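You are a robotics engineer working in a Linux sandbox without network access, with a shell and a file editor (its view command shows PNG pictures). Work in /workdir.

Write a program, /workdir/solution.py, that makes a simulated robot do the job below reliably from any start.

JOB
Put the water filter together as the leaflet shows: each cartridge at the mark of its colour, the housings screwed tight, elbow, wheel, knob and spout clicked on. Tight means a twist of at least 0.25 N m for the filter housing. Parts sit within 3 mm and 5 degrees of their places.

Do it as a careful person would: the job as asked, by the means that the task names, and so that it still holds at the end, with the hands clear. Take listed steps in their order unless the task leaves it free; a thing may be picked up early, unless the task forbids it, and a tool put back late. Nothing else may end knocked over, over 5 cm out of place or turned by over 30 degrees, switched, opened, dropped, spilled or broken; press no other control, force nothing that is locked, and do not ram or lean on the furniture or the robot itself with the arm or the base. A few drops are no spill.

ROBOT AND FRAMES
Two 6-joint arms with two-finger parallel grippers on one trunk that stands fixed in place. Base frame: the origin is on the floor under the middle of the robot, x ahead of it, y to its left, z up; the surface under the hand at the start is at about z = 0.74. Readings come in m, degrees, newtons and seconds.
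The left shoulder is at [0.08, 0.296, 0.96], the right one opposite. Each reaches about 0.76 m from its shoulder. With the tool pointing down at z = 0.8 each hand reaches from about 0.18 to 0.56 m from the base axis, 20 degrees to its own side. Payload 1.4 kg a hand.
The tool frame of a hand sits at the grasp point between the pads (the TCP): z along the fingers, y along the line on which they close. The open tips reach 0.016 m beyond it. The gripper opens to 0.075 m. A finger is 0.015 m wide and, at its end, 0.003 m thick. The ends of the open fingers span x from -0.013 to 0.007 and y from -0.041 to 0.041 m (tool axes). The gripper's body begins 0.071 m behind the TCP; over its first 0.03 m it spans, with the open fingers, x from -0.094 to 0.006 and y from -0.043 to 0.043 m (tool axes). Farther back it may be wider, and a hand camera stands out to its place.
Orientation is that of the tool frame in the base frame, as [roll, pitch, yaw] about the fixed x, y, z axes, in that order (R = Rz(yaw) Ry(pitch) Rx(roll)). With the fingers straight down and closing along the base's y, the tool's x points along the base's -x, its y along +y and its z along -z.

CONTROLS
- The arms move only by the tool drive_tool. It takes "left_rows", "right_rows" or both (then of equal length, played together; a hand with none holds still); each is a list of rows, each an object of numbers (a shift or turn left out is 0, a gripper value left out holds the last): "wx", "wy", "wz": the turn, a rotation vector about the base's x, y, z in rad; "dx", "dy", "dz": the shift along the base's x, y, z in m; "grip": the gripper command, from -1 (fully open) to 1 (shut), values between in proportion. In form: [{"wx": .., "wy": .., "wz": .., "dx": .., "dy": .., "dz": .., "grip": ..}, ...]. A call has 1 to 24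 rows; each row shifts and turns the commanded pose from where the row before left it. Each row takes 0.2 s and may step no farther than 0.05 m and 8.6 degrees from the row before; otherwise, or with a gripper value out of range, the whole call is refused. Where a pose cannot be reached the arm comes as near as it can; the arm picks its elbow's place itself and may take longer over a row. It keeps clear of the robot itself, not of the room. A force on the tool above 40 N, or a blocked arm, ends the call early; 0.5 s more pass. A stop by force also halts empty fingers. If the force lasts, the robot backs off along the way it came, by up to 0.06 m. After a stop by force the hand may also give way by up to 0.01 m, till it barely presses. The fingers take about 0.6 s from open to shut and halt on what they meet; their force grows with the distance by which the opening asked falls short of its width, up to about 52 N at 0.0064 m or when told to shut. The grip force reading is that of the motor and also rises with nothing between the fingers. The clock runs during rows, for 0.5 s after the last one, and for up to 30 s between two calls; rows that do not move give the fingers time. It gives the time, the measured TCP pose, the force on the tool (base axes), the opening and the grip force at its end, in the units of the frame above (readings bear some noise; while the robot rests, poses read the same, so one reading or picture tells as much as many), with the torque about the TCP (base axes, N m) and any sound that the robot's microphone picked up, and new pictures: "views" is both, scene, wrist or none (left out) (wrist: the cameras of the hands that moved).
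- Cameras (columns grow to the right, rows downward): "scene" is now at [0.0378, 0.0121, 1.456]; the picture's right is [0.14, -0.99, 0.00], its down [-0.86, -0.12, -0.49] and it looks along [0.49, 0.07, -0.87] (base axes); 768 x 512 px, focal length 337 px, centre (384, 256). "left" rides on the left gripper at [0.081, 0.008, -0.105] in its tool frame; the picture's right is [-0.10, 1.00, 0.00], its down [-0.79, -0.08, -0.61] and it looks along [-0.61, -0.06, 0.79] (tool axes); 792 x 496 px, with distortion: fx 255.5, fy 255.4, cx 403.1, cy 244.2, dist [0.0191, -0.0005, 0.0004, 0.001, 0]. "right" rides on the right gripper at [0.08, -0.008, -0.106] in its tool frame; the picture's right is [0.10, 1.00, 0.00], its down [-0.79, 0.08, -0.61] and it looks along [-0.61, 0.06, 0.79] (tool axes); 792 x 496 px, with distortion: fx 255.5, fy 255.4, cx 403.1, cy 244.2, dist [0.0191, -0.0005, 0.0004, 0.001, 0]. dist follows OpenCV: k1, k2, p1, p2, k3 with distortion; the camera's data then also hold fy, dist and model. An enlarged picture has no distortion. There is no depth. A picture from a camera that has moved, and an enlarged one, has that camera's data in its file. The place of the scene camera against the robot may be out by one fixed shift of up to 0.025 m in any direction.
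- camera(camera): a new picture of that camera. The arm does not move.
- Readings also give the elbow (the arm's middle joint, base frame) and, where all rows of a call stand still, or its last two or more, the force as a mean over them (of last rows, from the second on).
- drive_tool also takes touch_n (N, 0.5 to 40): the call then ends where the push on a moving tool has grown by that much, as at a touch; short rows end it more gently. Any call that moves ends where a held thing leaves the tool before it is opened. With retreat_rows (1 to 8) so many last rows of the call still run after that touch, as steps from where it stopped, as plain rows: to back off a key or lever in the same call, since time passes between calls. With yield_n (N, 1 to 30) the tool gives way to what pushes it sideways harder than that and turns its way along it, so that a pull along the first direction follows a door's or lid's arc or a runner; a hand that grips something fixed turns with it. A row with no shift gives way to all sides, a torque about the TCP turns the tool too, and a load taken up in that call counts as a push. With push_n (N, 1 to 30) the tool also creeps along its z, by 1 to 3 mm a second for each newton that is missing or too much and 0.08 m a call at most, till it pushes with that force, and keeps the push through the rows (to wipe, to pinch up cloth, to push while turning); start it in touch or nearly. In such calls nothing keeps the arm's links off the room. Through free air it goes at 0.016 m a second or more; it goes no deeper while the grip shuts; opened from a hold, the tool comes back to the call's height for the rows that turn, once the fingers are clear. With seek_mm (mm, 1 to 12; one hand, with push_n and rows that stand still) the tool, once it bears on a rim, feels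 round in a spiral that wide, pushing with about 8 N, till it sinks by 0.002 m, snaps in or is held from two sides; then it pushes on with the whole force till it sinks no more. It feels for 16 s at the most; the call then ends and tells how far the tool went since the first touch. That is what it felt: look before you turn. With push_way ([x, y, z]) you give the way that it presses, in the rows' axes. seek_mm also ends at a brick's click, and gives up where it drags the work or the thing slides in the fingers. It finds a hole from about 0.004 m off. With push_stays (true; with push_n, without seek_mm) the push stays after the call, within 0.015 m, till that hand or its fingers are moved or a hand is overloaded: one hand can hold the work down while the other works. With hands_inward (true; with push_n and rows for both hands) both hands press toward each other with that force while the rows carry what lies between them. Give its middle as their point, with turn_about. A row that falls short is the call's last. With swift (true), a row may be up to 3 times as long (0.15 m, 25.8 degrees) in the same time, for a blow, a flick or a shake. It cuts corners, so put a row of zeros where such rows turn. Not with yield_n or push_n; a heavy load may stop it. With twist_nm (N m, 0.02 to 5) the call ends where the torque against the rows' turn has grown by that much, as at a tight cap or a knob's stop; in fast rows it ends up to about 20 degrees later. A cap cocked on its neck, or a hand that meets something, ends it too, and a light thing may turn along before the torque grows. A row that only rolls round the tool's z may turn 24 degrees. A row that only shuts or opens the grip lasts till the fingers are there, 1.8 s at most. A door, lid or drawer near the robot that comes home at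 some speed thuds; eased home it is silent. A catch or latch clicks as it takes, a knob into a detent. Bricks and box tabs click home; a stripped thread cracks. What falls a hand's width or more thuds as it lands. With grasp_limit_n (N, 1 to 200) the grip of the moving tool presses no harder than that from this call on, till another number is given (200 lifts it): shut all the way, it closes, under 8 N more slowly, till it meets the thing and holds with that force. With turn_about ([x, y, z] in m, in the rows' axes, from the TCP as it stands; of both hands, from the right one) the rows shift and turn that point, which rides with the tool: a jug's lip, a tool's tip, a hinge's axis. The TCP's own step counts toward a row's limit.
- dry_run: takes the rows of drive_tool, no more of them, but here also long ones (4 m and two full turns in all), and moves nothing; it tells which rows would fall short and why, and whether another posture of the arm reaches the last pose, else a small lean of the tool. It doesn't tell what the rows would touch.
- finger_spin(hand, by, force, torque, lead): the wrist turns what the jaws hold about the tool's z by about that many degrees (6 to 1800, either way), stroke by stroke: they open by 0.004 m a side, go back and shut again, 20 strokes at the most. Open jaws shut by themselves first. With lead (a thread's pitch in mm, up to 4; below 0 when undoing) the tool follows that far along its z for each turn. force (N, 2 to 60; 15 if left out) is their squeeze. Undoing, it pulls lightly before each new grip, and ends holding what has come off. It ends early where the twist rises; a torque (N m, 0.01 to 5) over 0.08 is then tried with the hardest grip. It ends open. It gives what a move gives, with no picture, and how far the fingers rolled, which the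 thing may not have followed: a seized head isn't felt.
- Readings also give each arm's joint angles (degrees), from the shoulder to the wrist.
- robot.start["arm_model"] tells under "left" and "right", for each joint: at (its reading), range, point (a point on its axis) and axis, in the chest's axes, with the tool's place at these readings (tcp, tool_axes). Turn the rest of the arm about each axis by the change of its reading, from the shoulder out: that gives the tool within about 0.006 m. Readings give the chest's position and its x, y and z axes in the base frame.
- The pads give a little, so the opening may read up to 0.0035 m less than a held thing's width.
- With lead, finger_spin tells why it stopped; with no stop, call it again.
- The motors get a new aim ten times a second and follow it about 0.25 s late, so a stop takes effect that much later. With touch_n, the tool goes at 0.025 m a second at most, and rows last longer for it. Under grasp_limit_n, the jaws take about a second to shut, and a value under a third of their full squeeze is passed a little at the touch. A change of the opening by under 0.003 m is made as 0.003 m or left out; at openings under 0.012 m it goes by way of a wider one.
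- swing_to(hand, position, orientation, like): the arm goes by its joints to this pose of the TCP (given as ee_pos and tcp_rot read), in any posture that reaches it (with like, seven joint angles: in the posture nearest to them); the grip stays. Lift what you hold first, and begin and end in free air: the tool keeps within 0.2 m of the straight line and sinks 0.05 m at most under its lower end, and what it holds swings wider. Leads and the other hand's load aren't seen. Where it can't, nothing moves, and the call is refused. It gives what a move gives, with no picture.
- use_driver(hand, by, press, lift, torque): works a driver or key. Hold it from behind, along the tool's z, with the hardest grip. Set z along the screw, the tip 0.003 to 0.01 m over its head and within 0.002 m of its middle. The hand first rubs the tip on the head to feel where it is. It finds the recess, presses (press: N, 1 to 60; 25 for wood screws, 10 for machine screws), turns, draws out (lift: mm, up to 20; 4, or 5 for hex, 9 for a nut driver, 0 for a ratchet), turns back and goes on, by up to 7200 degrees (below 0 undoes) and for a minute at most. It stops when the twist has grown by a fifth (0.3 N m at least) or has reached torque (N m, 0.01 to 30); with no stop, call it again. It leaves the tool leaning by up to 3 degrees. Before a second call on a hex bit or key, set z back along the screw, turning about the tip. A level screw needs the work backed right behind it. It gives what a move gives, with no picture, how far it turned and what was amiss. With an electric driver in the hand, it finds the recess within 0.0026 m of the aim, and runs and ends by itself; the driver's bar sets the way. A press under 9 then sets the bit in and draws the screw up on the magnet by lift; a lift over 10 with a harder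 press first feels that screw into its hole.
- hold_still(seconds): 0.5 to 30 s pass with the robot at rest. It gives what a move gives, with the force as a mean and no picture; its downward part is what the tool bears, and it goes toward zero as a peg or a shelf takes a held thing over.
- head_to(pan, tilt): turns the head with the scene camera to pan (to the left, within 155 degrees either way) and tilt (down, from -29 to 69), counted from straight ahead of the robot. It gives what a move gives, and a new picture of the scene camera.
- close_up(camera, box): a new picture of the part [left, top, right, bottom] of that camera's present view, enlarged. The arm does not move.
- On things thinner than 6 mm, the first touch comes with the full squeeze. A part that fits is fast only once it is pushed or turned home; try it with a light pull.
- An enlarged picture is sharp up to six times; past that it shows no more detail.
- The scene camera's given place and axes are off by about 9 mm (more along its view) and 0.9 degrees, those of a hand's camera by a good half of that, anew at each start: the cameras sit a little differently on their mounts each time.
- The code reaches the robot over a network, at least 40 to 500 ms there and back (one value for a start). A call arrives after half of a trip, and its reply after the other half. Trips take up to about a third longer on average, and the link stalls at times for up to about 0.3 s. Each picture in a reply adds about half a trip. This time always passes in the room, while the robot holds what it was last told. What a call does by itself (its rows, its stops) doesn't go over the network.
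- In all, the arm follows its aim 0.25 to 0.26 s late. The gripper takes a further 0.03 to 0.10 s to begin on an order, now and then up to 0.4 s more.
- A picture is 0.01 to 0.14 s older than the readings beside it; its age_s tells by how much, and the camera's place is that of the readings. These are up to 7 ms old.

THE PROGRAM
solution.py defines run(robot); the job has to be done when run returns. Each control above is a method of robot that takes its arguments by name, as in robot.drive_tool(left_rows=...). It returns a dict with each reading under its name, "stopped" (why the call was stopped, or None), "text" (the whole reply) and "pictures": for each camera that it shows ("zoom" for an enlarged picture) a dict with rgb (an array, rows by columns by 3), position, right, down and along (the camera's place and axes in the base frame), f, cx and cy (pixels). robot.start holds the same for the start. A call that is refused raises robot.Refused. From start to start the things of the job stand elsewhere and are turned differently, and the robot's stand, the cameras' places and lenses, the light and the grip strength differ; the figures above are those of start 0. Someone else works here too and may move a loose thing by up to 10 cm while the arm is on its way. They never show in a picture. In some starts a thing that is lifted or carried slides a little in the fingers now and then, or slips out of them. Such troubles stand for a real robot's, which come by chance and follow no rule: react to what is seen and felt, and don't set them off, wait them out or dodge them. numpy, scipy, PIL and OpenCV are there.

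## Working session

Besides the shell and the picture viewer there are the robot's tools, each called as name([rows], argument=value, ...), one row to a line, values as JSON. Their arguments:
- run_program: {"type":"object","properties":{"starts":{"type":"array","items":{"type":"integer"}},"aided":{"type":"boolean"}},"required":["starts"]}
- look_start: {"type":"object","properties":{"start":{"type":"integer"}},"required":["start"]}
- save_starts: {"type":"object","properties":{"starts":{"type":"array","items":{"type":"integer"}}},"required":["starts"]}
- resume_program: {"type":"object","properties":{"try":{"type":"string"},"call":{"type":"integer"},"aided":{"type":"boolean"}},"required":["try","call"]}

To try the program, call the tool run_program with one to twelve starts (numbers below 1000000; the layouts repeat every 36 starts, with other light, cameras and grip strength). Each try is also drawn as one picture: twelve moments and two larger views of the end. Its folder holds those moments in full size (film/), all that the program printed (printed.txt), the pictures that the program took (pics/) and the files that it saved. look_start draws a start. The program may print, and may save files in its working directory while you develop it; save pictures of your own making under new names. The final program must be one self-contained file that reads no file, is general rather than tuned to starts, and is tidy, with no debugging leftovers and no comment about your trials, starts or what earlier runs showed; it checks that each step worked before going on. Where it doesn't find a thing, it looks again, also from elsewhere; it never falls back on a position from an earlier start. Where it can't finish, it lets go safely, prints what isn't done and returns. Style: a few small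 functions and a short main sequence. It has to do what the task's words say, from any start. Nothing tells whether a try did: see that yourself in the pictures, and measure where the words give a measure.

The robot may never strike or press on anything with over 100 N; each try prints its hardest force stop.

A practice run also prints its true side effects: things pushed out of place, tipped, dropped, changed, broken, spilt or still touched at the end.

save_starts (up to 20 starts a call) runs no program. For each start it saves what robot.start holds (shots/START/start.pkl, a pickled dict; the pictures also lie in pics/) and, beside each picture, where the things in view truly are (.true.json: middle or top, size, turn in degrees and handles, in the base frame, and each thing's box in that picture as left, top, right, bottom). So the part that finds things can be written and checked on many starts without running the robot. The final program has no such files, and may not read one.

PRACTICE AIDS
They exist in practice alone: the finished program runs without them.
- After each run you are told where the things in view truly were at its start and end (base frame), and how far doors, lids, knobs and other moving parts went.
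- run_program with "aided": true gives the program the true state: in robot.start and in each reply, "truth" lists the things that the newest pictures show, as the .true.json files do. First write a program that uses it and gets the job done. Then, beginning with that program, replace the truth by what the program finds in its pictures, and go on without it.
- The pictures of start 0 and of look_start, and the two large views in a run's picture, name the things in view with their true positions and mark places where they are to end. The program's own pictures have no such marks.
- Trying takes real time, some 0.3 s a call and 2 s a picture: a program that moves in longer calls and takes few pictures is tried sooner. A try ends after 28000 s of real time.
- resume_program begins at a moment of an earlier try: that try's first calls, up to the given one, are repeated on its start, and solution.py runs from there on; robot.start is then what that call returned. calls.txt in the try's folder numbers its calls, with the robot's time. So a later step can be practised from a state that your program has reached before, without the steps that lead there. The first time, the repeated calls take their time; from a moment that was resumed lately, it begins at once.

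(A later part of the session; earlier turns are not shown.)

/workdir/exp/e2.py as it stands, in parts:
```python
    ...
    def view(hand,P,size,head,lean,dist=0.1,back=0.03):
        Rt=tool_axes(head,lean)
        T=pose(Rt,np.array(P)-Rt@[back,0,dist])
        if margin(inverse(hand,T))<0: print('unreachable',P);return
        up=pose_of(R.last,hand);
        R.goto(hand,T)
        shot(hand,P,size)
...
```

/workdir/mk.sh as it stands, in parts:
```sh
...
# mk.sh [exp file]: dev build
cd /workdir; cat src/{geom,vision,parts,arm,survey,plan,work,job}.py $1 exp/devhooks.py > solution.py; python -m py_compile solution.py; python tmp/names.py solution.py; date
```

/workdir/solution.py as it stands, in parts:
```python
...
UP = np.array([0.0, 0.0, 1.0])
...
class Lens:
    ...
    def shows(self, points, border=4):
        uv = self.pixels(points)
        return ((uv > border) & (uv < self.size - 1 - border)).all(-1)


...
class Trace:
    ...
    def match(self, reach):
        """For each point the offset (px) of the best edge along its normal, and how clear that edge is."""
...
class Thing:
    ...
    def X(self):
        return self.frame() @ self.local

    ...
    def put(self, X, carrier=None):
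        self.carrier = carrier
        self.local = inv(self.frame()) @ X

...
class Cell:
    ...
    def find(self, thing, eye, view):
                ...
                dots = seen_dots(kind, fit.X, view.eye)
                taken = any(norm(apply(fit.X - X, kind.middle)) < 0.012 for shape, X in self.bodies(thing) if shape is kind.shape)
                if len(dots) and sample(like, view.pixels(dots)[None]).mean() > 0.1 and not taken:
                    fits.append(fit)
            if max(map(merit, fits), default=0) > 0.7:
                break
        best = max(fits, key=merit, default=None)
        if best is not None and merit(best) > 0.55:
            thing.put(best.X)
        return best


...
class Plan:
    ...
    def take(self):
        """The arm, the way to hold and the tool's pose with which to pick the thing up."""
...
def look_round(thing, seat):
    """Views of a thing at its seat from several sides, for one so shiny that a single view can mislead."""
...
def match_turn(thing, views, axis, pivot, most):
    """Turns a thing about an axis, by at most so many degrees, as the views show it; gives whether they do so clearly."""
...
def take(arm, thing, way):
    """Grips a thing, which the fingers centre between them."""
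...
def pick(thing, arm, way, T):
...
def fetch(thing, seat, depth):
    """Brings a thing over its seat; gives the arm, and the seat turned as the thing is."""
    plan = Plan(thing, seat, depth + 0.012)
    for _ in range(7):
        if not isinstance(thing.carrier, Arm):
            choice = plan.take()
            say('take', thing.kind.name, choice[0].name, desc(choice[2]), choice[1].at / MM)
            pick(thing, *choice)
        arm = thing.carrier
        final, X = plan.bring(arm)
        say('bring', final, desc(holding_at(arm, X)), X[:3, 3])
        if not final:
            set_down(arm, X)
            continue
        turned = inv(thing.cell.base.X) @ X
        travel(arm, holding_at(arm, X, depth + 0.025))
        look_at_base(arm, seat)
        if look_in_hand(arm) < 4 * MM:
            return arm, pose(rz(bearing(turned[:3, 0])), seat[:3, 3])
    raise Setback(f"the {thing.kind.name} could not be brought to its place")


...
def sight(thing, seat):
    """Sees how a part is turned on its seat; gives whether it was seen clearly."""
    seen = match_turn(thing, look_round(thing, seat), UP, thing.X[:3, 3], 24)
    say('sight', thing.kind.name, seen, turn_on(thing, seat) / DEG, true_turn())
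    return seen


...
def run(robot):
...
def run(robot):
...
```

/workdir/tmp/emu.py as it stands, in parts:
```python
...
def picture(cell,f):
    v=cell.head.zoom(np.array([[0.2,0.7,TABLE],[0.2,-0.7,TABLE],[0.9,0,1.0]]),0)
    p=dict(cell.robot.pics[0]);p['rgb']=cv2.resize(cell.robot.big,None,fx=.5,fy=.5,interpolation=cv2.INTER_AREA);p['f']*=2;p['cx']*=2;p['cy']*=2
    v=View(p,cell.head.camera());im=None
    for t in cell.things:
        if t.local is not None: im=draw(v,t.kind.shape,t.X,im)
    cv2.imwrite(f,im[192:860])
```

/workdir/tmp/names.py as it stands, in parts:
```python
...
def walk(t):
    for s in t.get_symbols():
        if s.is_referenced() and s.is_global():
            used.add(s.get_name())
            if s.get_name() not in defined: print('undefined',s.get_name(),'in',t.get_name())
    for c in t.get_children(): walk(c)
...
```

```bash
cd /workdir && cat src/geom.py src/vision.py; cat tmp/names.py
```

```text
import copy
import itertools
import math
from contextlib import suppress
from functools import partial

import cv2
import numpy as np
from scipy.optimize import least_squares
from scipy.spatial import ConvexHull
from scipy.spatial.transform import Rotation

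# ---------------------------------------------------------------- geometry (most of it also takes stacks)

UP = np.array([0.0, 0.0, 1.0])
MM, DEG = 0.001, math.pi / 180
TABLE = 0.74
inv = np.linalg.inv


def norm(v):
    return np.linalg.norm(v, axis=-1)


def unit(v):
    v = np.asarray(v, float)
    return v / (norm(v)[..., None] + 1e-12)


def about(axis, angle):
    angle, i, j = np.asarray(angle, float), (axis + 1) % 3, (axis + 2) % 3
    R = np.zeros(angle.shape + (3, 3))
    R[..., axis, axis] = 1
    R[..., i, i] = R[..., j, j] = np.cos(angle)
    R[..., j, i], R[..., i, j] = np.sin(angle), -np.sin(angle)
    return R


rx, ry, rz = (partial(about, axis) for axis in range(3))


def rot(w):
    return cv2.Rodrigues(np.asarray(w, float))[0]


def rotvec(R):
    return Rotation.from_matrix(R).as_rotvec()


def pose(R=np.eye(3), p=(0, 0, 0)):
    p = np.asarray(p, float)
    T = np.zeros(np.broadcast_shapes(R.shape[:-2], p.shape[:-1]) + (4, 4))
    T[..., :3, :3], T[..., :3, 3], T[..., 3, 3] = R, p, 1
    return T


def shift(x, y, z):
    """A shift given in mm."""
    return pose(p=np.array([x, y, z]) * MM)


def raised(T, height):
    return pose(p=UP * height) @ T


def upright(T):
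    """Pose T without its tilt."""
    return pose(rz(bearing(T[:3, 0])), T[:3, 3])


def apply(T, points):
    points = np.asarray(points, float)
    return points @ T[..., :3, :3].swapaxes(-1, -2) + (T[..., :3, 3] if points.ndim == 1 else T[..., None, :3, 3])


def nudged(T, step, pivot):
    """T shifted by step[:3] and turned by step[3:] about the pivot."""
    R = rot(step[3:])
    return pose(R, pivot + step[:3] - R @ pivot) @ T


def step_between(A, B, pivot):
    """The step with which nudged() takes A to B."""
    D = B @ inv(A)
    moved = np.einsum("...ij,...j->...i", D[..., :3, :3], pivot) + D[..., :3, 3]
    return np.concatenate([moved - pivot, rotvec(D[..., :3, :3])], -1)


def wrap(a):
    return (a + math.pi) % (2 * math.pi) - math.pi


def bearing(v):
    return np.arctan2(v[..., 1], v[..., 0])


def angle_between(a, b):
    return math.atan2(norm(np.cross(a, b)), np.dot(a, b))


def turn_onto(a, b):
    """The shortest rotation that takes direction a to direction b."""
    return rot(unit(np.cross(a, b) + 1e-9) * angle_between(a, b))


def circle(count):
    return np.arange(count) * 2 * math.pi / count


def tool_axes(heading, lean=0.0):
    """Fingers down and closing level, their tips leaning towards the heading, away from the camera."""
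    return rz(heading) @ ry(-np.asarray(lean)) @ np.diag([-1.0, 1.0, -1.0])


# ---------------------------------------------------------------- arm kinematics

SIDE = {"left": 1, "right": -1}
FOOT = {hand: np.array([0.06, 0.3 * side, 0.96]) for hand, side in SIDE.items()}
UPPER, FORE, FORE_BEND = 0.264, math.hypot(0.245, 0.06), math.atan2(0.06, 0.245)
WRIST, HAND = 0.074, np.array([0.044, 0.0, 0.1663])
TOOL0 = np.array([[0.0, 0, 1], [0, 1, 0], [-1, 0, 0]])
Q_LOW = np.radians([-140, -88, 2, -88, -88, -118])
Q_HIGH = np.radians([140, 118, 175, 88, 88, 118])


def forward(hand, q):
    """The tool's pose, and a point and the axis of each joint."""
    q = np.moveaxis(q, -1, 0)
    A = rz(q[0])
    shoulder = FOOT[hand] + 0.02 * A[..., 0]
    elbow = shoulder + UPPER * (A @ ry(q[1]))[..., 2]
    B = A @ ry(q[1] + q[2] - math.pi / 2)
    wrist = elbow + B @ [0.245, 0, 0.06]
    C = B @ ry(q[3])
    cross = wrist + WRIST * C[..., 0]
    R = C @ rz(q[4]) @ rx(q[5]) @ TOOL0
    points = np.stack([shoulder - 0.02 * A[..., 0], shoulder, elbow, wrist, cross, cross], -2)
    axes = np.stack([A[..., 2], A[..., 1], A[..., 1], A[..., 1], C[..., 2], R[..., 2]], -2)
    return pose(R, cross + R @ HAND), points, axes


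def inverse(hand, T):
    """Joint angles for a tool pose, elbow up; beyond the arm's length the elbow comes out straight."""
    R = T[..., :3, :3]
    w = T[..., :3, 3] - R @ HAND - FOOT[hand]
    heading = bearing(w)
    M = rz(-heading) @ R @ TOOL0.T
    pitch = np.arctan2(-M[..., 2, 0], M[..., 0, 0])
    r = norm(w[..., :2]) - 0.02 - WRIST * np.cos(pitch)
    z = w[..., 2] + WRIST * np.sin(pitch)
    bend = np.arccos(((r * r + z * z - UPPER ** 2 - FORE ** 2) / (2 * UPPER * FORE)).clip(-1, 1))
    shoulder = np.arctan2(r, z) - np.arctan2(FORE * np.sin(bend), UPPER + FORE * np.cos(bend))
    elbow = bend + FORE_BEND
    return np.stack([heading, shoulder, elbow, wrap(pitch - shoulder - elbow + math.pi / 2),
                     np.arcsin(M[..., 1, 0].clip(-1, 1)), np.arctan2(-M[..., 1, 2], M[..., 1, 1])], -1)


def margin(q):
    """How far (rad) the nearest joint is from its stop, or the elbow from straight."""
    return np.minimum(np.minimum(q - Q_LOW, Q_HIGH - q).min(-1), (q[..., 2] - FORE_BEND) * 0.5 - 0.12)


def torques(hand, q, force, point):
    """The joint torques that exert a force at a point of the tool."""
    T, points, axes = forward(hand, q)
    return (np.cross(apply(T, point)[..., None, :] - points, force) * axes).sum(-1)


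def pose_of(reading, hand):
    R = Rotation.from_euler("xyz", reading[hand + "_tcp_rot"], degrees=True).as_matrix()
    return pose(R, reading[hand + "_ee_pos"])


# ---------------------------------------------------------------- shapes

# An edge's cue is the mix of log colours that is higher on the thing's side of it; ANY takes every contrast.
ANY, LIGHT, DARK, RED, GREEN, BLUE, YELLOW = range(7)
CUES = np.array([[0, 0, 0], [0.6, 0.3, 0.1], [-0.33, -0.34, -0.33], [1, -1, 0], [-0.6, 1.2, -0.6],
                 [-1, 0, 0.7], [1, 0, -1]], np.float32)


class Tube:
    """A solid or hollow cylinder along the z of its frame, sized in mm."""

    def __init__(self, z0, z1, outer, inner=0.0, at=np.eye(4)):
        self.back, (self.z0, self.z1, self.outer, self.inner) = inv(at), np.array([z0, z1, outer, inner]) * MM
        heights = np.linspace(self.z0, self.z1, 2 + int((z1 - z0) / 20))
        rim = rz(circle(12 if outer > 5 else 4))[..., 0] * self.outer
        self.corners = apply(at, np.vstack([rim + z * UP for z in heights]))

    def hides(self, points, eye):
        p = apply(self.back, points)
        d = apply(self.back, eye) - p
        dz = np.where(np.abs(d[:, 2]) < 1e-9, 1e-9, d[:, 2])
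        t = np.sort([(self.z0 + 0.3 * MM - p[:, 2]) / dz, (self.z1 - 0.3 * MM - p[:, 2]) / dz], axis=0).clip(0, 1)
        a, b, c = (d[:, :2] ** 2).sum(1) + 1e-12, (p[:, :2] * d[:, :2]).sum(1), (p[:, :2] ** 2).sum(1)

        def within(r):
            root = np.sqrt(np.maximum(b * b - a * (c - r * r), 0))
            return np.maximum(np.minimum((root - b) / a, t[1]) - np.maximum((-root - b) / a, t[0]), 0)

        hollow = within(self.inner + 0.3 * MM) if self.inner else 0
        return within(self.outer - 0.3 * MM) - hollow > 1e-5

    def distance(self, points):
        p = apply(self.back, points)
        r = np.hypot(p[:, 0], p[:, 1])
        a = np.maximum(r - self.outer, (self.inner or -1) - r)
        b = np.maximum(self.z0 - p[:, 2], p[:, 2] - self.z1)
        return np.hypot(np.maximum(a, 0), np.maximum(b, 0)) + np.minimum(np.maximum(a, b), 0)


class Block:
    """The convex hull of some points given in mm."""

    def __init__(self, corners):
        self.corners = np.array(corners, float) * MM
        self.planes = np.unique(ConvexHull(self.corners).equations.round(6), axis=0)

    def hides(self, points, eye):
        start = points @ self.planes[:, :3].T + self.planes[:, 3]
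        rate = self.planes[:, :3] @ eye + self.planes[:, 3] - start
        t = -start / np.where(np.abs(rate) < 1e-12, 1e-12, rate)
        return np.where(rate < 0, t, 0).max(1) + 1e-4 < np.where(rate >= 0, t, 1).min(1).clip(max=1)

    def distance(self, points):
        return (points @ self.planes[:, :3].T + self.planes[:, 3]).max(1)


def lattice(xs, ys, zs):
    return np.stack(np.meshgrid(xs, ys, zs), -1).reshape(-1, 3)


def box(xs, ys, zs):
    return Block(lattice(xs, ys, zs))


class Shape:
    """The edges that a thing shows, and the solids that hide other edges or stand in a hand's way."""

    def __init__(self, *solids):
        self.rims, self.walls, self.lines, self.solids = [], [], [], list(solids)

    def lathe(self, profile, cue, at=np.eye(4), creases=(), skip=()):
        """A turned surface. Its profile (radius, height in mm) runs upwards on the outside."""
        p = np.array(profile, float) * MM
        normals = unit(np.diff(p, axis=0)[:, ::-1] * [1, -1])
        for i, n in enumerate(normals):
            if n[0] > 0.5 and norm(p[i + 1] - p[i]) > 2.5 * MM:
                self.walls.append((at, p[i], p[i + 1], n, cue))
            if i and i not in skip:
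                self.rims.append((at, p[i], normals[i - 1], n, cue, dict(creases).get(i)))
        return self

    def band(self, radius, height, side, cue):
        """A change of colour round a cylinder; the cue's colour lies above it (side 1) or below (-1)."""
        self.rims.append((np.eye(4), np.array([radius, height]) * MM, np.array([1, side * 1e-3]), np.array([1.0, 0]), None, cue))
        return self

    def line(self, a, b, out, cue, faces=None, rounding=0.0):
        """A straight edge; with two face normals it shows only as an outline."""
        self.lines.append((np.array(a) * MM, np.array(b) * MM, unit(out), cue, faces, rounding * MM))
        return self

    def frame(self, middle, half, inset, cue, side=None, rounding=0.0):
        """The sides of a level rectangle; with side 1 or -1 they are the top or bottom edges of a slab."""
        for out in rz(circle(4))[..., 0]:
            way = np.cross(UP, out)
            at, way = middle + out * (np.abs(out[:2]) @ half), way * (np.abs(way[:2]) @ half - inset)
            self.line(at - way, at + way, out + UP * (side or 0), cue, side and (out, UP * side), rounding)
        return self

    def corners(self):
        return np.vstack([solid.corners for solid in self.solids])

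    def edges(self, eye, pitch):
        """Points about `pitch` (rad) apart on the edges seen from the eye: place, tangent, outward, cue."""
        found = [np.zeros((0, 10))]

        def add(at, p, tangent, out, cue):
            rows = np.empty((len(p), 10))
            rows[:, :3], rows[:, 9] = apply(at, p), cue
            rows[:, 3:6], rows[:, 6:9] = tangent @ at[:3, :3].T, out @ at[:3, :3].T
            found.append(rows)

        def spread(a, b, e):
            n = int(min(60, max(2, norm(unit(a - e) - unit(b - e)) / pitch)))
            return a + (b - a) * ((np.arange(n) + 0.7) / (n + 0.4))[:, None]

        for at, (r, z), n0, n1, cue, crease in self.rims:
            e = apply(inv(at), eye)
            radial = rz(circle(int(min(90, max(10, 5.5 * r / norm(e - z * UP) / pitch)))))[..., 0]
            p, tangent = radial * r + z * UP, radial[:, [1, 0, 2]] * [-1, 1, 0]
            sight = unit(e - p)
            f0, f1 = [(sight * radial).sum(1) * n[0] + sight[:, 2] * n[1] for n in (n0, n1)]
            if cue is not None and n0[0] * n1[1] - n0[1] * n1[0] > 0:
                k = f0 * f1 < 0
                add(at, p[k], tangent[k], radial[k] * (n0 + n1)[0] + UP * (n0 + n1)[1], cue)
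            if crease is not None:
                k = np.minimum(f0, f1) > 0.1
                add(at, p[k], tangent[k], radial[k] * (n1 - n0)[0] + UP * (n1 - n0)[1], crease)
        for at, (r0, z0), (r1, z1), n, cue in self.walls:
            e = apply(inv(at), eye)
            c = (n[0] * r0 - n[1] * (e[2] - z0)) / (n[0] * math.hypot(e[0], e[1]) + 1e-9)
            for t in (bearing(e) + math.acos(c), bearing(e) - math.acos(c)) if abs(c) < 1 else ():
                radial = np.array([math.cos(t), math.sin(t), 0])
                a, b = radial * r0 + z0 * UP, radial * r1 + z1 * UP
                add(at, spread(a, b, e), unit(b - a), radial, cue)
        for a, b, out, cue, faces, rounding in self.lines:
            if faces is None or (faces[0] @ (eye - a)) * (faces[1] @ (eye - a)) < 0:
                n = unit(np.cross(b - a, eye - a)) if rounding else out
                add(np.eye(4), spread(a, b, eye) + n * np.sign(n @ out) * rounding, unit(b - a), out, cue)
        return np.vstack(found)


def hidden(bodies, points, eye):
    """Which points the bodies, a shape and its pose each, hide from the eye."""
    mask = np.zeros(len(points), bool)
    for shape, T in bodies:
        back = inv(T)
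        p, e = apply(back, points), apply(back, eye)
        for solid in shape.solids:
            mask |= solid.hides(p, e)
    return mask


def gaps(bodies, points, reach=0.11):
    """The distance of each point from the nearest body, up to the reach."""
    flat = points.reshape(-1, 3)
    gap = np.full(len(flat), reach)
    for shape, T in bodies:
        corners = apply(T, shape.corners())
        near = np.flatnonzero(((flat > corners.min(0) - reach) & (flat < corners.max(0) + reach)).all(1))
        if len(near):
            p = apply(inv(T), flat[near])
            gap[near] = np.min([gap[near]] + [solid.distance(p) for solid in shape.solids], 0)
    return gap.reshape(points.shape[:-1])


# ---------------------------------------------------------------- fitting shapes to pictures


def camera_pose(picture):
    R = np.array([picture["right"], picture["down"], picture["along"]]).T
    return pose(Rotation.from_matrix(R).as_matrix(), picture["position"])


class Lens:
    """A camera at a pose."""

    def __init__(self, picture, T):
        self.T, self.eye = T, T[:3, 3]
        self.f = np.array([picture["f"], picture.get("fy", picture["f"])])
        self.centre = np.array([picture["cx"], picture["cy"]]) - 0.5
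        self.dist = picture.get("dist", [0] * 4)[:4]
        self.size = np.array(picture["rgb"].shape[1::-1])

    def pixels(self, points):
        p = (np.asarray(points) - self.eye) @ self.T[:3, :3]
        x, y = np.moveaxis(p[..., :2] / np.maximum(p[..., 2:], 1e-4), -1, 0).clip(-3, 3)
        k1, k2, p1, p2 = self.dist
        r = x * x + y * y
        k = 1 + k1 * r + k2 * r * r
        return np.stack([x * k + 2 * p1 * x * y + p2 * (r + 2 * x * x),
                         y * k + p1 * (r + 2 * y * y) + 2 * p2 * x * y], -1) * self.f + self.centre

    def shows(self, points, border=4):
        uv = self.pixels(points)
        return ((uv > border) & (uv < self.size - 1 - border)).all(-1)


class View(Lens):
    """A picture, and the bodies that hid things when it was taken."""

    def __init__(self, picture, T, screens=()):
        super().__init__(picture, T)
        self.picture, self.rgb, self.screens = picture, picture["rgb"], list(screens)
        self.log = np.log(cv2.GaussianBlur(self.rgb.astype(np.float32), (0, 0), 0.9) + 12)

    def behind(self, bodies):
        view = copy.copy(self)
        view.screens = self.screens + bodies
        return view


def sample(image, uv):
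    uv = np.asarray(uv, np.float32)
    return cv2.remap(image, uv[..., 0], uv[..., 1], cv2.INTER_LINEAR, borderMode=cv2.BORDER_REPLICATE)


class Trace:
    """The visible edge points of a shape in a view, and how they move when the shape does."""

    def __init__(self, view, shape, X, pivot, gap=6):
        e = shape.edges(apply(inv(X), view.eye), gap / view.f[0])
        p = apply(X, e[:, :3])
        keep = view.shows(p)
        keep[keep] = ~hidden([(shape, X)] + view.screens, p[keep], view.eye)
        e, p = e[keep], p[keep]
        self.view, self.points, self.cue, self.uv = view, p, e[:, 9].astype(int), view.pixels(p)
        slope = np.stack([view.pixels(p + d) - self.uv for d in np.eye(3) * 1e-5], -1) / 1e-5
        along, out = [np.einsum("nij,nj->ni", slope, e[:, k:k + 3] @ X[:3, :3].T) for k in (3, 6)]
        normal = unit(along[:, ::-1] * [1, -1])
        self.normal = normal * np.where((normal * out).sum(1) < 0, -1, 1)[:, None]
        self.motion = np.concatenate([slope, np.cross((p - pivot)[:, None], slope)], -1)
        self.J = np.einsum("ni,nij->nj", self.normal, self.motion)

    def match(self, reach):
        """For each point the offset (px) of the best edge along its normal, and how clear that edge is."""
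        n = len(self.uv)
        if n == 0:
            return np.zeros(0), np.zeros(0)
        s = np.arange(-math.ceil(reach) - 2, math.ceil(reach) + 2.1, 0.5)
        line = self.uv[:, None] + self.normal[:, None] * s[:, None]
        aside = self.normal[:, None, ::-1] * [1, -1]
        colours = sum(sample(self.view.log, line + aside * k) for k in (-1.5, 0, 1.5)) / 3
        step, s = colours[:, :-4] - colours[:, 4:], s[2:-2]
        strength = np.where(self.cue[:, None] == ANY, norm(step) * 0.6, np.einsum("nsc,nc->ns", step, CUES[self.cue]))
        a, b, c = strength[:, :-2], strength[:, 1:-1], strength[:, 2:]
        clear = np.where((b >= a) & (b > c), np.maximum(b, 0) ** 2 / (b * b + 0.06 ** 2), 0)
        rank = clear * np.maximum(b, 0) ** 0.3 * np.exp(-(s[1:-1] / reach) ** 2)
        best = np.arange(n), rank.argmax(1)
        a, b, c = a[best], b[best], c[best]
        return s[1:-1][best[1]] + (0.25 * (a - c) / np.minimum(a - 2 * b + c, -1e-9)).clip(-0.5, 0.5), clear[best]


def edge_maps(view, kinds, low, high, scale):
    """For each (cue, direction in eighths of a turn) how clear such an edge is at each place of a shrunk crop."""
    crop = cv2.resize(view.log[low[1]:high[1], low[0]:high[0]], None, fx=scale, fy=scale, interpolation=cv2.INTER_AREA)
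    gx, gy = [cv2.Sobel(crop, cv2.CV_32F, *d, scale=0.25) for d in ((1, 0), (0, 1))]
    maps = []
    for cue, k in kinds:
        c, s = math.cos(k * math.pi / 4), math.sin(k * math.pi / 4)
        if cue == ANY:
            across, along = [norm(g) * np.float32(0.6) for g in (gx * c + gy * s, gy * c - gx * s)]
        else:
            x, y = gx @ CUES[cue], gy @ CUES[cue]
            across, along = x * c + y * s, np.abs(y * c - x * s)
        g = np.maximum(across - along * 0.8, 0) ** 2
        maps.append(g / (g + 0.06 ** 2))
    return maps


def search(trace, spread):
    """The step, within about three times the spread, that lays the trace best on edges, and how well it does."""
    rng = np.random.default_rng(0)
    pick = rng.permutation(len(trace.uv))[:220]
    uv, motion = trace.uv[pick], trace.motion[pick] @ spread
    sway = np.median(np.sqrt((motion ** 2).sum((1, 2))))
    scale = min(1.0, max(7 / sway, 70 / np.ptp(uv, axis=0).max().clip(1)))
    low = np.maximum(uv.min(0) - 3 * sway - 8, 0).astype(int)
    high = np.minimum(uv.max(0) + 3 * sway + 8, trace.view.size).astype(int)
    way = np.round(bearing(-trace.normal[pick]) * 4 / math.pi).astype(int) % 8
    kinds, which = np.unique(np.c_[trace.cue[pick], way], axis=0, return_inverse=True)
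    maps = edge_maps(trace.view, kinds, low, high, scale)
    uv, motion = (uv - low + 0.5) * scale, (motion * scale).reshape(-1, 6)
    tries, noise = rng.normal(size=(2500, 6)) * 1.2, 0.45
    for width in (7, 5, 3, 3, 1):
        disc = cv2.getStructuringElement(cv2.MORPH_ELLIPSE, (width, width))
        soft = np.array([cv2.GaussianBlur(cv2.dilate(m, disc), (0, 0), 0.3 * width + 0.5) for m in maps])
        at = (uv + (tries @ motion.T).reshape(len(tries), -1, 2)).astype(np.int32)
        score = soft[which.ravel(), at[..., 1].clip(0, soft.shape[1] - 1), at[..., 0].clip(0, soft.shape[2] - 1)].mean(1)
        best = tries[np.argsort(0.004 * (tries ** 2).sum(1) - score)[:40]]
        tries = np.vstack([best, best.repeat(30, 0) + rng.normal(size=(1200, 6)) * noise])
        noise *= 0.55
    return spread @ best[0], score.max()


def doubt(shifts, turns, axes=np.eye(3)):
    """A spread of poses: so many mm along, and degrees about, the given axes."""
    return np.kron(np.eye(2), axes) * np.r_[np.broadcast_to(shifts, 3) * MM, np.broadcast_to(turns, 3) * DEG]


class Fit:
    """The pose X of a shape that lays its edges on those in the views, near the guess within the spread.

    Its share is the part of the edge points that found an edge in the first view.
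    """

    def __init__(self, shape, guess, views, pivot, spread, rough=True):
        self.X, self.pivot, self.share, self.count = guess, pivot, 0.0, 0
        self.covariance = spread @ spread.T
        prior = np.diag([0.0] * 6 + [1 / (0.1 * MM) ** 2])
        prior[:6, :6] = inv(self.covariance)
        X, step = guess, np.zeros(7)
        for reach in (8, 5, 3, 2, 2):
            traces = [Trace(view, shape, X, pivot) for view in views]
            if len(traces[0].uv) < 12:
                return
            if reach == 8 and rough:
                X = nudged(X, search(traces[0], spread)[0], pivot)
                continue
            offset, clear = np.concatenate([t.match(reach) for t in traces], axis=1)
            # The seventh unknown is by how much all edges lie further out than drawn.
            J = np.vstack([np.c_[t.J, t.view.f[0] / norm(t.points - t.view.eye)] for t in traces])
            away, step[:6] = np.r_[step_between(guess, X, pivot), 0], 0
            for tolerance in (0.6 * reach, 0.4 * reach, 0.3 * reach):
                weight = 0.3 * clear / (1 + ((offset - J @ step) / tolerance) ** 2) ** 2
                covariance = inv(J.T @ (J * weight[:, None]) + prior)
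                step = covariance @ (J.T @ (weight * offset) - prior @ away)
            X = nudged(X, step[:6], pivot)
        self.X, self.covariance, self.count = X, covariance[:6, :6], len(traces[0].uv)
        met = (np.abs(offset - J @ step) < np.hypot(1.3, 0.35 * MM * J[:, 6])) & (clear > 0.3)
        self.share = float(met[:self.count].mean())
import sys,symtable,builtins,ast
src=open(sys.argv[1]).read();top=symtable.symtable(src,'s','exec')
defined={s.get_name() for s in top.get_symbols() if s.is_assigned() or s.is_imported() or s.is_namespace()}|set(dir(builtins))
used=set()
def walk(t):
    for s in t.get_symbols():
        if s.is_referenced() and s.is_global():
            used.add(s.get_name())
            if s.get_name() not in defined: print('undefined',s.get_name(),'in',t.get_name())
    for c in t.get_children(): walk(c)
walk(top)
if len(sys.argv)>2: print('unused',sorted(defined-set(dir(builtins))-used))
```

```bash
cd /workdir && cat > final.py <<'EOF'
import re, ast
src = ''.join(open(f'src/{n}.py').read() for n in 'geom vision parts arm survey plan work job'.split())
src = ''.join(l for l in src.splitlines(True) if not re.match(r'\s*(say|snap|snap_whole|state|report)\(', l))
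def sub(a, b):
    global src
    assert src.count(a) == 1, (a, src.count(a))
    src = src.replace(a, b)
sub('''    seen = match_turn(thing, look_round(thing, seat), UP, thing.X[:3, 3], 24)
    return seen
''', '''    return match_turn(thing, look_round(thing, seat), UP, thing.X[:3, 3], 24)
''')
sub('''            thing.put(best.X)
        return best
''', '''            thing.put(best.X)
''')
sub('pivot, spread, rough=True):', 'pivot, spread):')
sub('if reach == 8 and rough:', 'if reach == 8:')
sub('X, pivot, gap=6):', 'X, pivot):')
sub('gap / view.f[0])', '6 / view.f[0])')
sub('''                choice = plan.take()
''' [4:] + '''            pick(thing, *choice)
''', '''            pick(thing, *plan.take())
''')
sub('''        self.picture, self.rgb, self.screens = picture, picture["rgb"], list(screens)
        self.log = np.log(cv2.GaussianBlur(self.rgb.astype(np.float32), (0, 0), 0.9) + 12)
''', '''        self.picture, self.screens = picture, list(screens)
        self.log = np.log(cv2.GaussianBlur(picture["rgb"].astype(np.float32), (0, 0), 0.9) + 12)
''')
head = '''"""Puts the water filter together as its leaflet shows.

The parts are found by fitting their known shapes to the pictures, after each arm has been calibrated on the filter's
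base. Every step is checked by sight, sound or torque, and after a setback it is begun anew. The main sequence is run().
"""
'''
src = head + src.rstrip('\n') + '\n'
ast.parse(src)
open('solution.py', 'w').write(src)
EOF
python final.py && python tmp/names.py solution.py x; wc -l solution.py; awk 'length>130' solution.py | wc -l; awk 'length>140' solution.py; grep -n "rough\|\.rgb\|print(" solution.py; python -m pyflakes solution.py 2>&1 | head
```

```text
unused ['run']
2056 solution.py
10
    profile = [(6.3, 10), (6.3, 2), (8, 0), (18.9, 0), (18.9, 6), (18.3, 6), (18.3, 84), (18.9, 84), (18.9, 90), (8, 90), (6.3, 88), (6.3, 80)]
    return Kind("spout", shape, GREY, np.r_[hoop(9, 50, 60), hoop(4, 85, 110), arch + lattice(0, 4.5, 0), arch - lattice(0, 4.5, 0)], on_flanks(-0.045, -0.032), ways)
        face = [(x, side * (width / 2 - 0.8 - x * 0.058), z) for x, z in ((-2, 13.2), (-6, 11.9), (-11, 7.8), (-17, 3.7), (-25, -5.2), (-35, -16.9))]
        if merit(fit) > 0.55 and norm(apply(fit.X - thing.X, thing.kind.middle)) + 0.1 * angle_between(fit.X[:3, 0], thing.X[:3, 0]) > 4 * MM:
    over, down, outside = base.X @ pose(spot.local[:3, :3], [spot.local[:3, 3], high - 5 * MM * UP, seat[:3, 3] + 0.029 * out + 0.009 * UP]) @ way.T
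893:        """Goes smoothly through a dense path of joint angles; pace 1 is the fastest."""
926:        self.follow(through(self.aim, *self.straining(T, point, forces)), 0.4, free=False)
1147:def through(*stops):
1148:    """A dense path through the given joint angles."""
1171:            path = through(arm.q, *vias, goal)
1560:    raise Setback(f"the {thing.kind.name} could not be brought to its place")
2052:        print(f"Stopped: {trouble}.")
2056:    print("Not mounted: " + ", ".join(undone) if undone else "The water filter is put together.")
python3.13: No module named pyflakes
```

```bash
cd /workdir && awk 'length>120 {print length": "$0}' solution.py; cat > tmp/unused.py <<'EOF'
import ast,sys,re
src=open('solution.py').read();t=ast.parse(src)
for f in ast.walk(t):
    if isinstance(f,ast.FunctionDef):
        st={n.id for n in ast.walk(f) if isinstance(n,ast.Name) and isinstance(n.ctx,ast.Store)}|{a.arg for a in f.args.args}
        ld={n.id for n in ast.walk(f) if isinstance(n,ast.Name) and isinstance(n.ctx,ast.Load)}
        if st-ld-{'_','self'}: print('unused local',f.name,st-ld-{'_','self'})
attrs={n.attr for n in ast.walk(t) if isinstance(n,ast.Attribute) and isinstance(n.ctx,ast.Store)}|{f.name for c in t.body if isinstance(c,ast.ClassDef) for f in c.body if isinstance(f,ast.FunctionDef)}
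print('unused attrs',attrs-{n.attr for n in ast.walk(t) if isinstance(n,ast.Attribute) and isinstance(n.ctx,ast.Load)})
EOF
python tmp/unused.py
```

```text
129:         self.rims.append((np.eye(4), np.array([radius, height]) * MM, np.array([1, side * 1e-3]), np.array([1.0, 0]), None, cue))
121:         score = soft[which.ravel(), at[..., 1].clip(0, soft.shape[1] - 1), at[..., 0].clip(0, soft.shape[2] - 1)].mean(1)
124:         return np.vstack([pose(rz(circle(1 if self.round and abs(lie[2, 2]) > 0.9 else count))) @ lie for lie in self.lies])
127:     return [rx(side * math.pi / 2) @ turn_onto(np.array([along_x, side, along_z]), np.array([0, side, 0])) for side in (1, -1)]
121:     for x, y, r, h in [(x, 0, 5.7, 24) for x in NECKS] + [(-170, 28, 4.8, 14), (-170, -28, 2.8, 8), (160, -28, 3.8, 12)]:
123:         shape.lathe([(0, 0), (r, 0), (r, h - 1.2), (r - 1.2, h), (0, h)], DARK, at).solids.append(Tube(0, h - 1, r, at=at))
121:     shape = Shape(box((-135, 135), (-22, 22), (0, 4)), *[box((-135, 135), ys, (0, 13.9)) for ys in ((-15, -9), (9, 15))])
143:     profile = [(6.3, 10), (6.3, 2), (8, 0), (18.9, 0), (18.9, 6), (18.3, 6), (18.3, 84), (18.9, 84), (18.9, 90), (8, 90), (6.3, 88), (6.3, 80)]
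123:     shape = Shape(Tube(0, 90, 18.4, 8)).lathe(profile, cue, creases={1: ANY, 3: ANY, 8: ANY, 10: LIGHT}, skip=(4, 5, 6, 7))
137:     return Kind("housing", shape, NAVY, np.r_[hoop(28, 8, 97), hoop(18.5, 110), hoop(10, 120)], (UPRIGHT, ON_SIDE, INVERTED), ways, True)
121:     shape = Shape(Tube(0, h - 0.5, r)).lathe([(0, 0), (r, 0), (r, h - 1.4), (r - 1.2, h), (0, h)], cue, creases={3: ANY})
122:     return Kind(name, shape, colour, np.r_[hoop(0.7 * r, 0, h), hoop(r, h / 2)], (UPRIGHT, INVERTED, ON_SIDE), ways, True)
124:     shape.lathe([(5.1, 10), (5.1, 1.4), (6.4, 0), (9.5, 0), (9.5, 32.2), (7.7, 34), (0, 34)], ANY, creases={1: ANY, 3: ANY})
128:     ways += grips((7.25, 0, 25), (1, 10), 33.5, [55], (85.4, -85.4)) + grips((7.25, 0, 25), (1, 10), 33.5, [-42], (94.6, -94.6))
166:     return Kind("spout", shape, GREY, np.r_[hoop(9, 50, 60), hoop(4, 85, 110), arch + lattice(0, 4.5, 0), arch - lattice(0, 4.5, 0)], on_flanks(-0.045, -0.032), ways)
137:         back = [(6.2, side * (width / 2 + t), z) for z, t in zip((9, 2, -8, -16, -26, -36, -46), (3.7, 5.1, 6.6, 9.1, 13.4, 17.6, 21.8))]
149:         face = [(x, side * (width / 2 - 0.8 - x * 0.058), z) for x, z in ((-2, 13.2), (-6, 11.9), (-11, 7.8), (-17, 3.7), (-25, -5.2), (-35, -16.9))]
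130: PALM = Shape(box((-85, -3), (-43, 43), (-85, -65)), box((-94, 6), (-30, 30), (-65, -62)), box((-92, -73), (-18, 18), (-115, -85)),
122:                 balls += [(x, side * y, z, side, max(0, -z * 0.04)) for y in (0, t * (1 - 0.3 * (6.2 - x) / (6.2 - far)))]
130:         uv = lens.pixels(np.vstack([points + border * way for way in (*lens.T[:3, :2].T, *-lens.T[:3, :2].T)])).clip(0, lens.size)
121:         mix = np.array([(0.8, 0.2, 0), (0.6, 0.4, 0), (0.4, 0.6, 0), (0.2, 0.8, 0), (0, 1, 0), (0, 0.5, 0.5), (0, 0, 1)])
123:                  for a, b, r in ((FOOT[self.name], elbow, 60), (elbow, crank, 56), (crank, wrist, 45), (wrist, cross, 52))]
127:         effort = np.max([norm(step[:, :3]) / 0.045, norm(step[:, 3:]) / 0.135, np.abs(np.diff(path, axis=0)).max(1) / 0.18], 0)
126:         return np.eye(4) if self.carrier is None else self.carrier.tool() if isinstance(self.carrier, Arm) else self.carrier.X
124:     spots = np.stack(np.meshgrid(np.arange(0.05, 1.0, 0.01), np.arange(-0.9, 0.9, 0.01), TABLE, indexing="ij"), -1)[:, :, 0]
124:         at = spots[sample(near, view.pixels((spots + dots[len(dots) // 2])[:, None]))[:, 0] > 0.15] if len(dots) > 4 else []
129:         self.rings, self.cartridges, self.housings = [list(map(new, kinds)) for kinds in ([RING] * 3, CARTRIDGES, [HOUSING] * 3)]
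124:         backdrops = [other for other in self.things if other.kind.large and likeness(other.kind.colour, kind.colour) < 0.15]
130:                 taken = any(norm(apply(fit.X - X, kind.middle)) < 0.012 for shape, X in self.bodies(thing) if shape is kind.shape)
128:     detours = [[]] + [[lifted(arm.q, a), lifted(goal, b)] for h in (0.03, 0.06, 0.1, 0.16) for a, b in ((h, 0), (0, h), (h, h))]
124:                 needed = np.min([gap + 0.2 * norm(tool - end) for gap, end in zip(near, tool[[0, -1]])], 0).clip(max=wanted)
130:     for move, own in ((np.copy, itself), (partial(above, far=0.03), itself), (above, itself), (partial(raised, height=rise), [])):
131:             gap = np.min([gaps(bodies, points), gaps(own, apply(inv(X[at[0][some]]), points)) + 3 * MM, points[..., 2] - TABLE], 0)
139:     return np.take_along_axis(cost, best, 2)[..., 0] + [way.cost for way in ways], np.take_along_axis(T, best[..., None, None], 2)[:, :, 0]
125:         if room[i] > 0.6 * kind.radius + 0.02 and all(norm(spots[i] - spot) > 0.075 for spot in chosen) and len(chosen) < 24:
122:             self.rest = REGRIP + np.min([(self.handling[arm] + self.onward(arm, seating[arm])).min(1) for arm in arms], 0)
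125:         """Whether the thing, as it is held, goes to its seat now, and its pose there, on the table or where it came from."""
129:     for eye, points, spread in ((cell.head, BASE.corners, doubt((4, 4, 0.1), (0.05, 0.05, 1.5))), (arm, patch, doubt(1.3, 0.4))):
122:     """Turns a thing about an axis, by at most so many degrees, as the views show it; gives whether they do so clearly."""
129:     best = max(np.radians(range(-most, most + 1, 2)), key=lambda angle: sum(f.count * (f.share - 0.4) for f in fits(angle, 0.9)))
125:     clear = [fit for fit in fits(best, 1.5) if merit(fit) > 0.55 and axis @ fit.covariance[3:, 3:] @ axis < (1.2 * DEG) ** 2]
121:     """Lowers the held thing in short steps towards pose X till it is borne, steering it while it sinks above `clear`."""
130:     excess = [norm((arm.tool(aims) - T)[:, :3, 3]) - 0.097, 0.5 * (np.abs(aims - arm.joints(T)).max(1) - 10 * DEG), -margin(aims)]
142:         if merit(fit) > 0.55 and norm(apply(fit.X - thing.X, thing.kind.middle)) + 0.1 * angle_between(fit.X[:3, 0], thing.X[:3, 0]) > 4 * MM:
121:     mark, deck = [np.median(sample(view.log, view.pixels(apply(cell.base.X, marks + (x, 0, 0)))), 1) for x in (0, 0.035)]
135:     cell.cartridges = min(itertools.permutations(cell.cartridges), key=lambda order: norm(tint - [c.kind.colour for c in order]).sum())
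148:     over, down, outside = base.X @ pose(spot.local[:3, :3], [spot.local[:3, 3], high - 5 * MM * UP, seat[:3, 3] + 0.029 * out + 0.009 * UP]) @ way.T
130:         arm.glide(holding_at(arm, arm.cell.base.X @ as_turned(thing, seat), (thing.X - arm.cell.base.X @ seat)[2, 3]), free=False)
unused attrs set()
```

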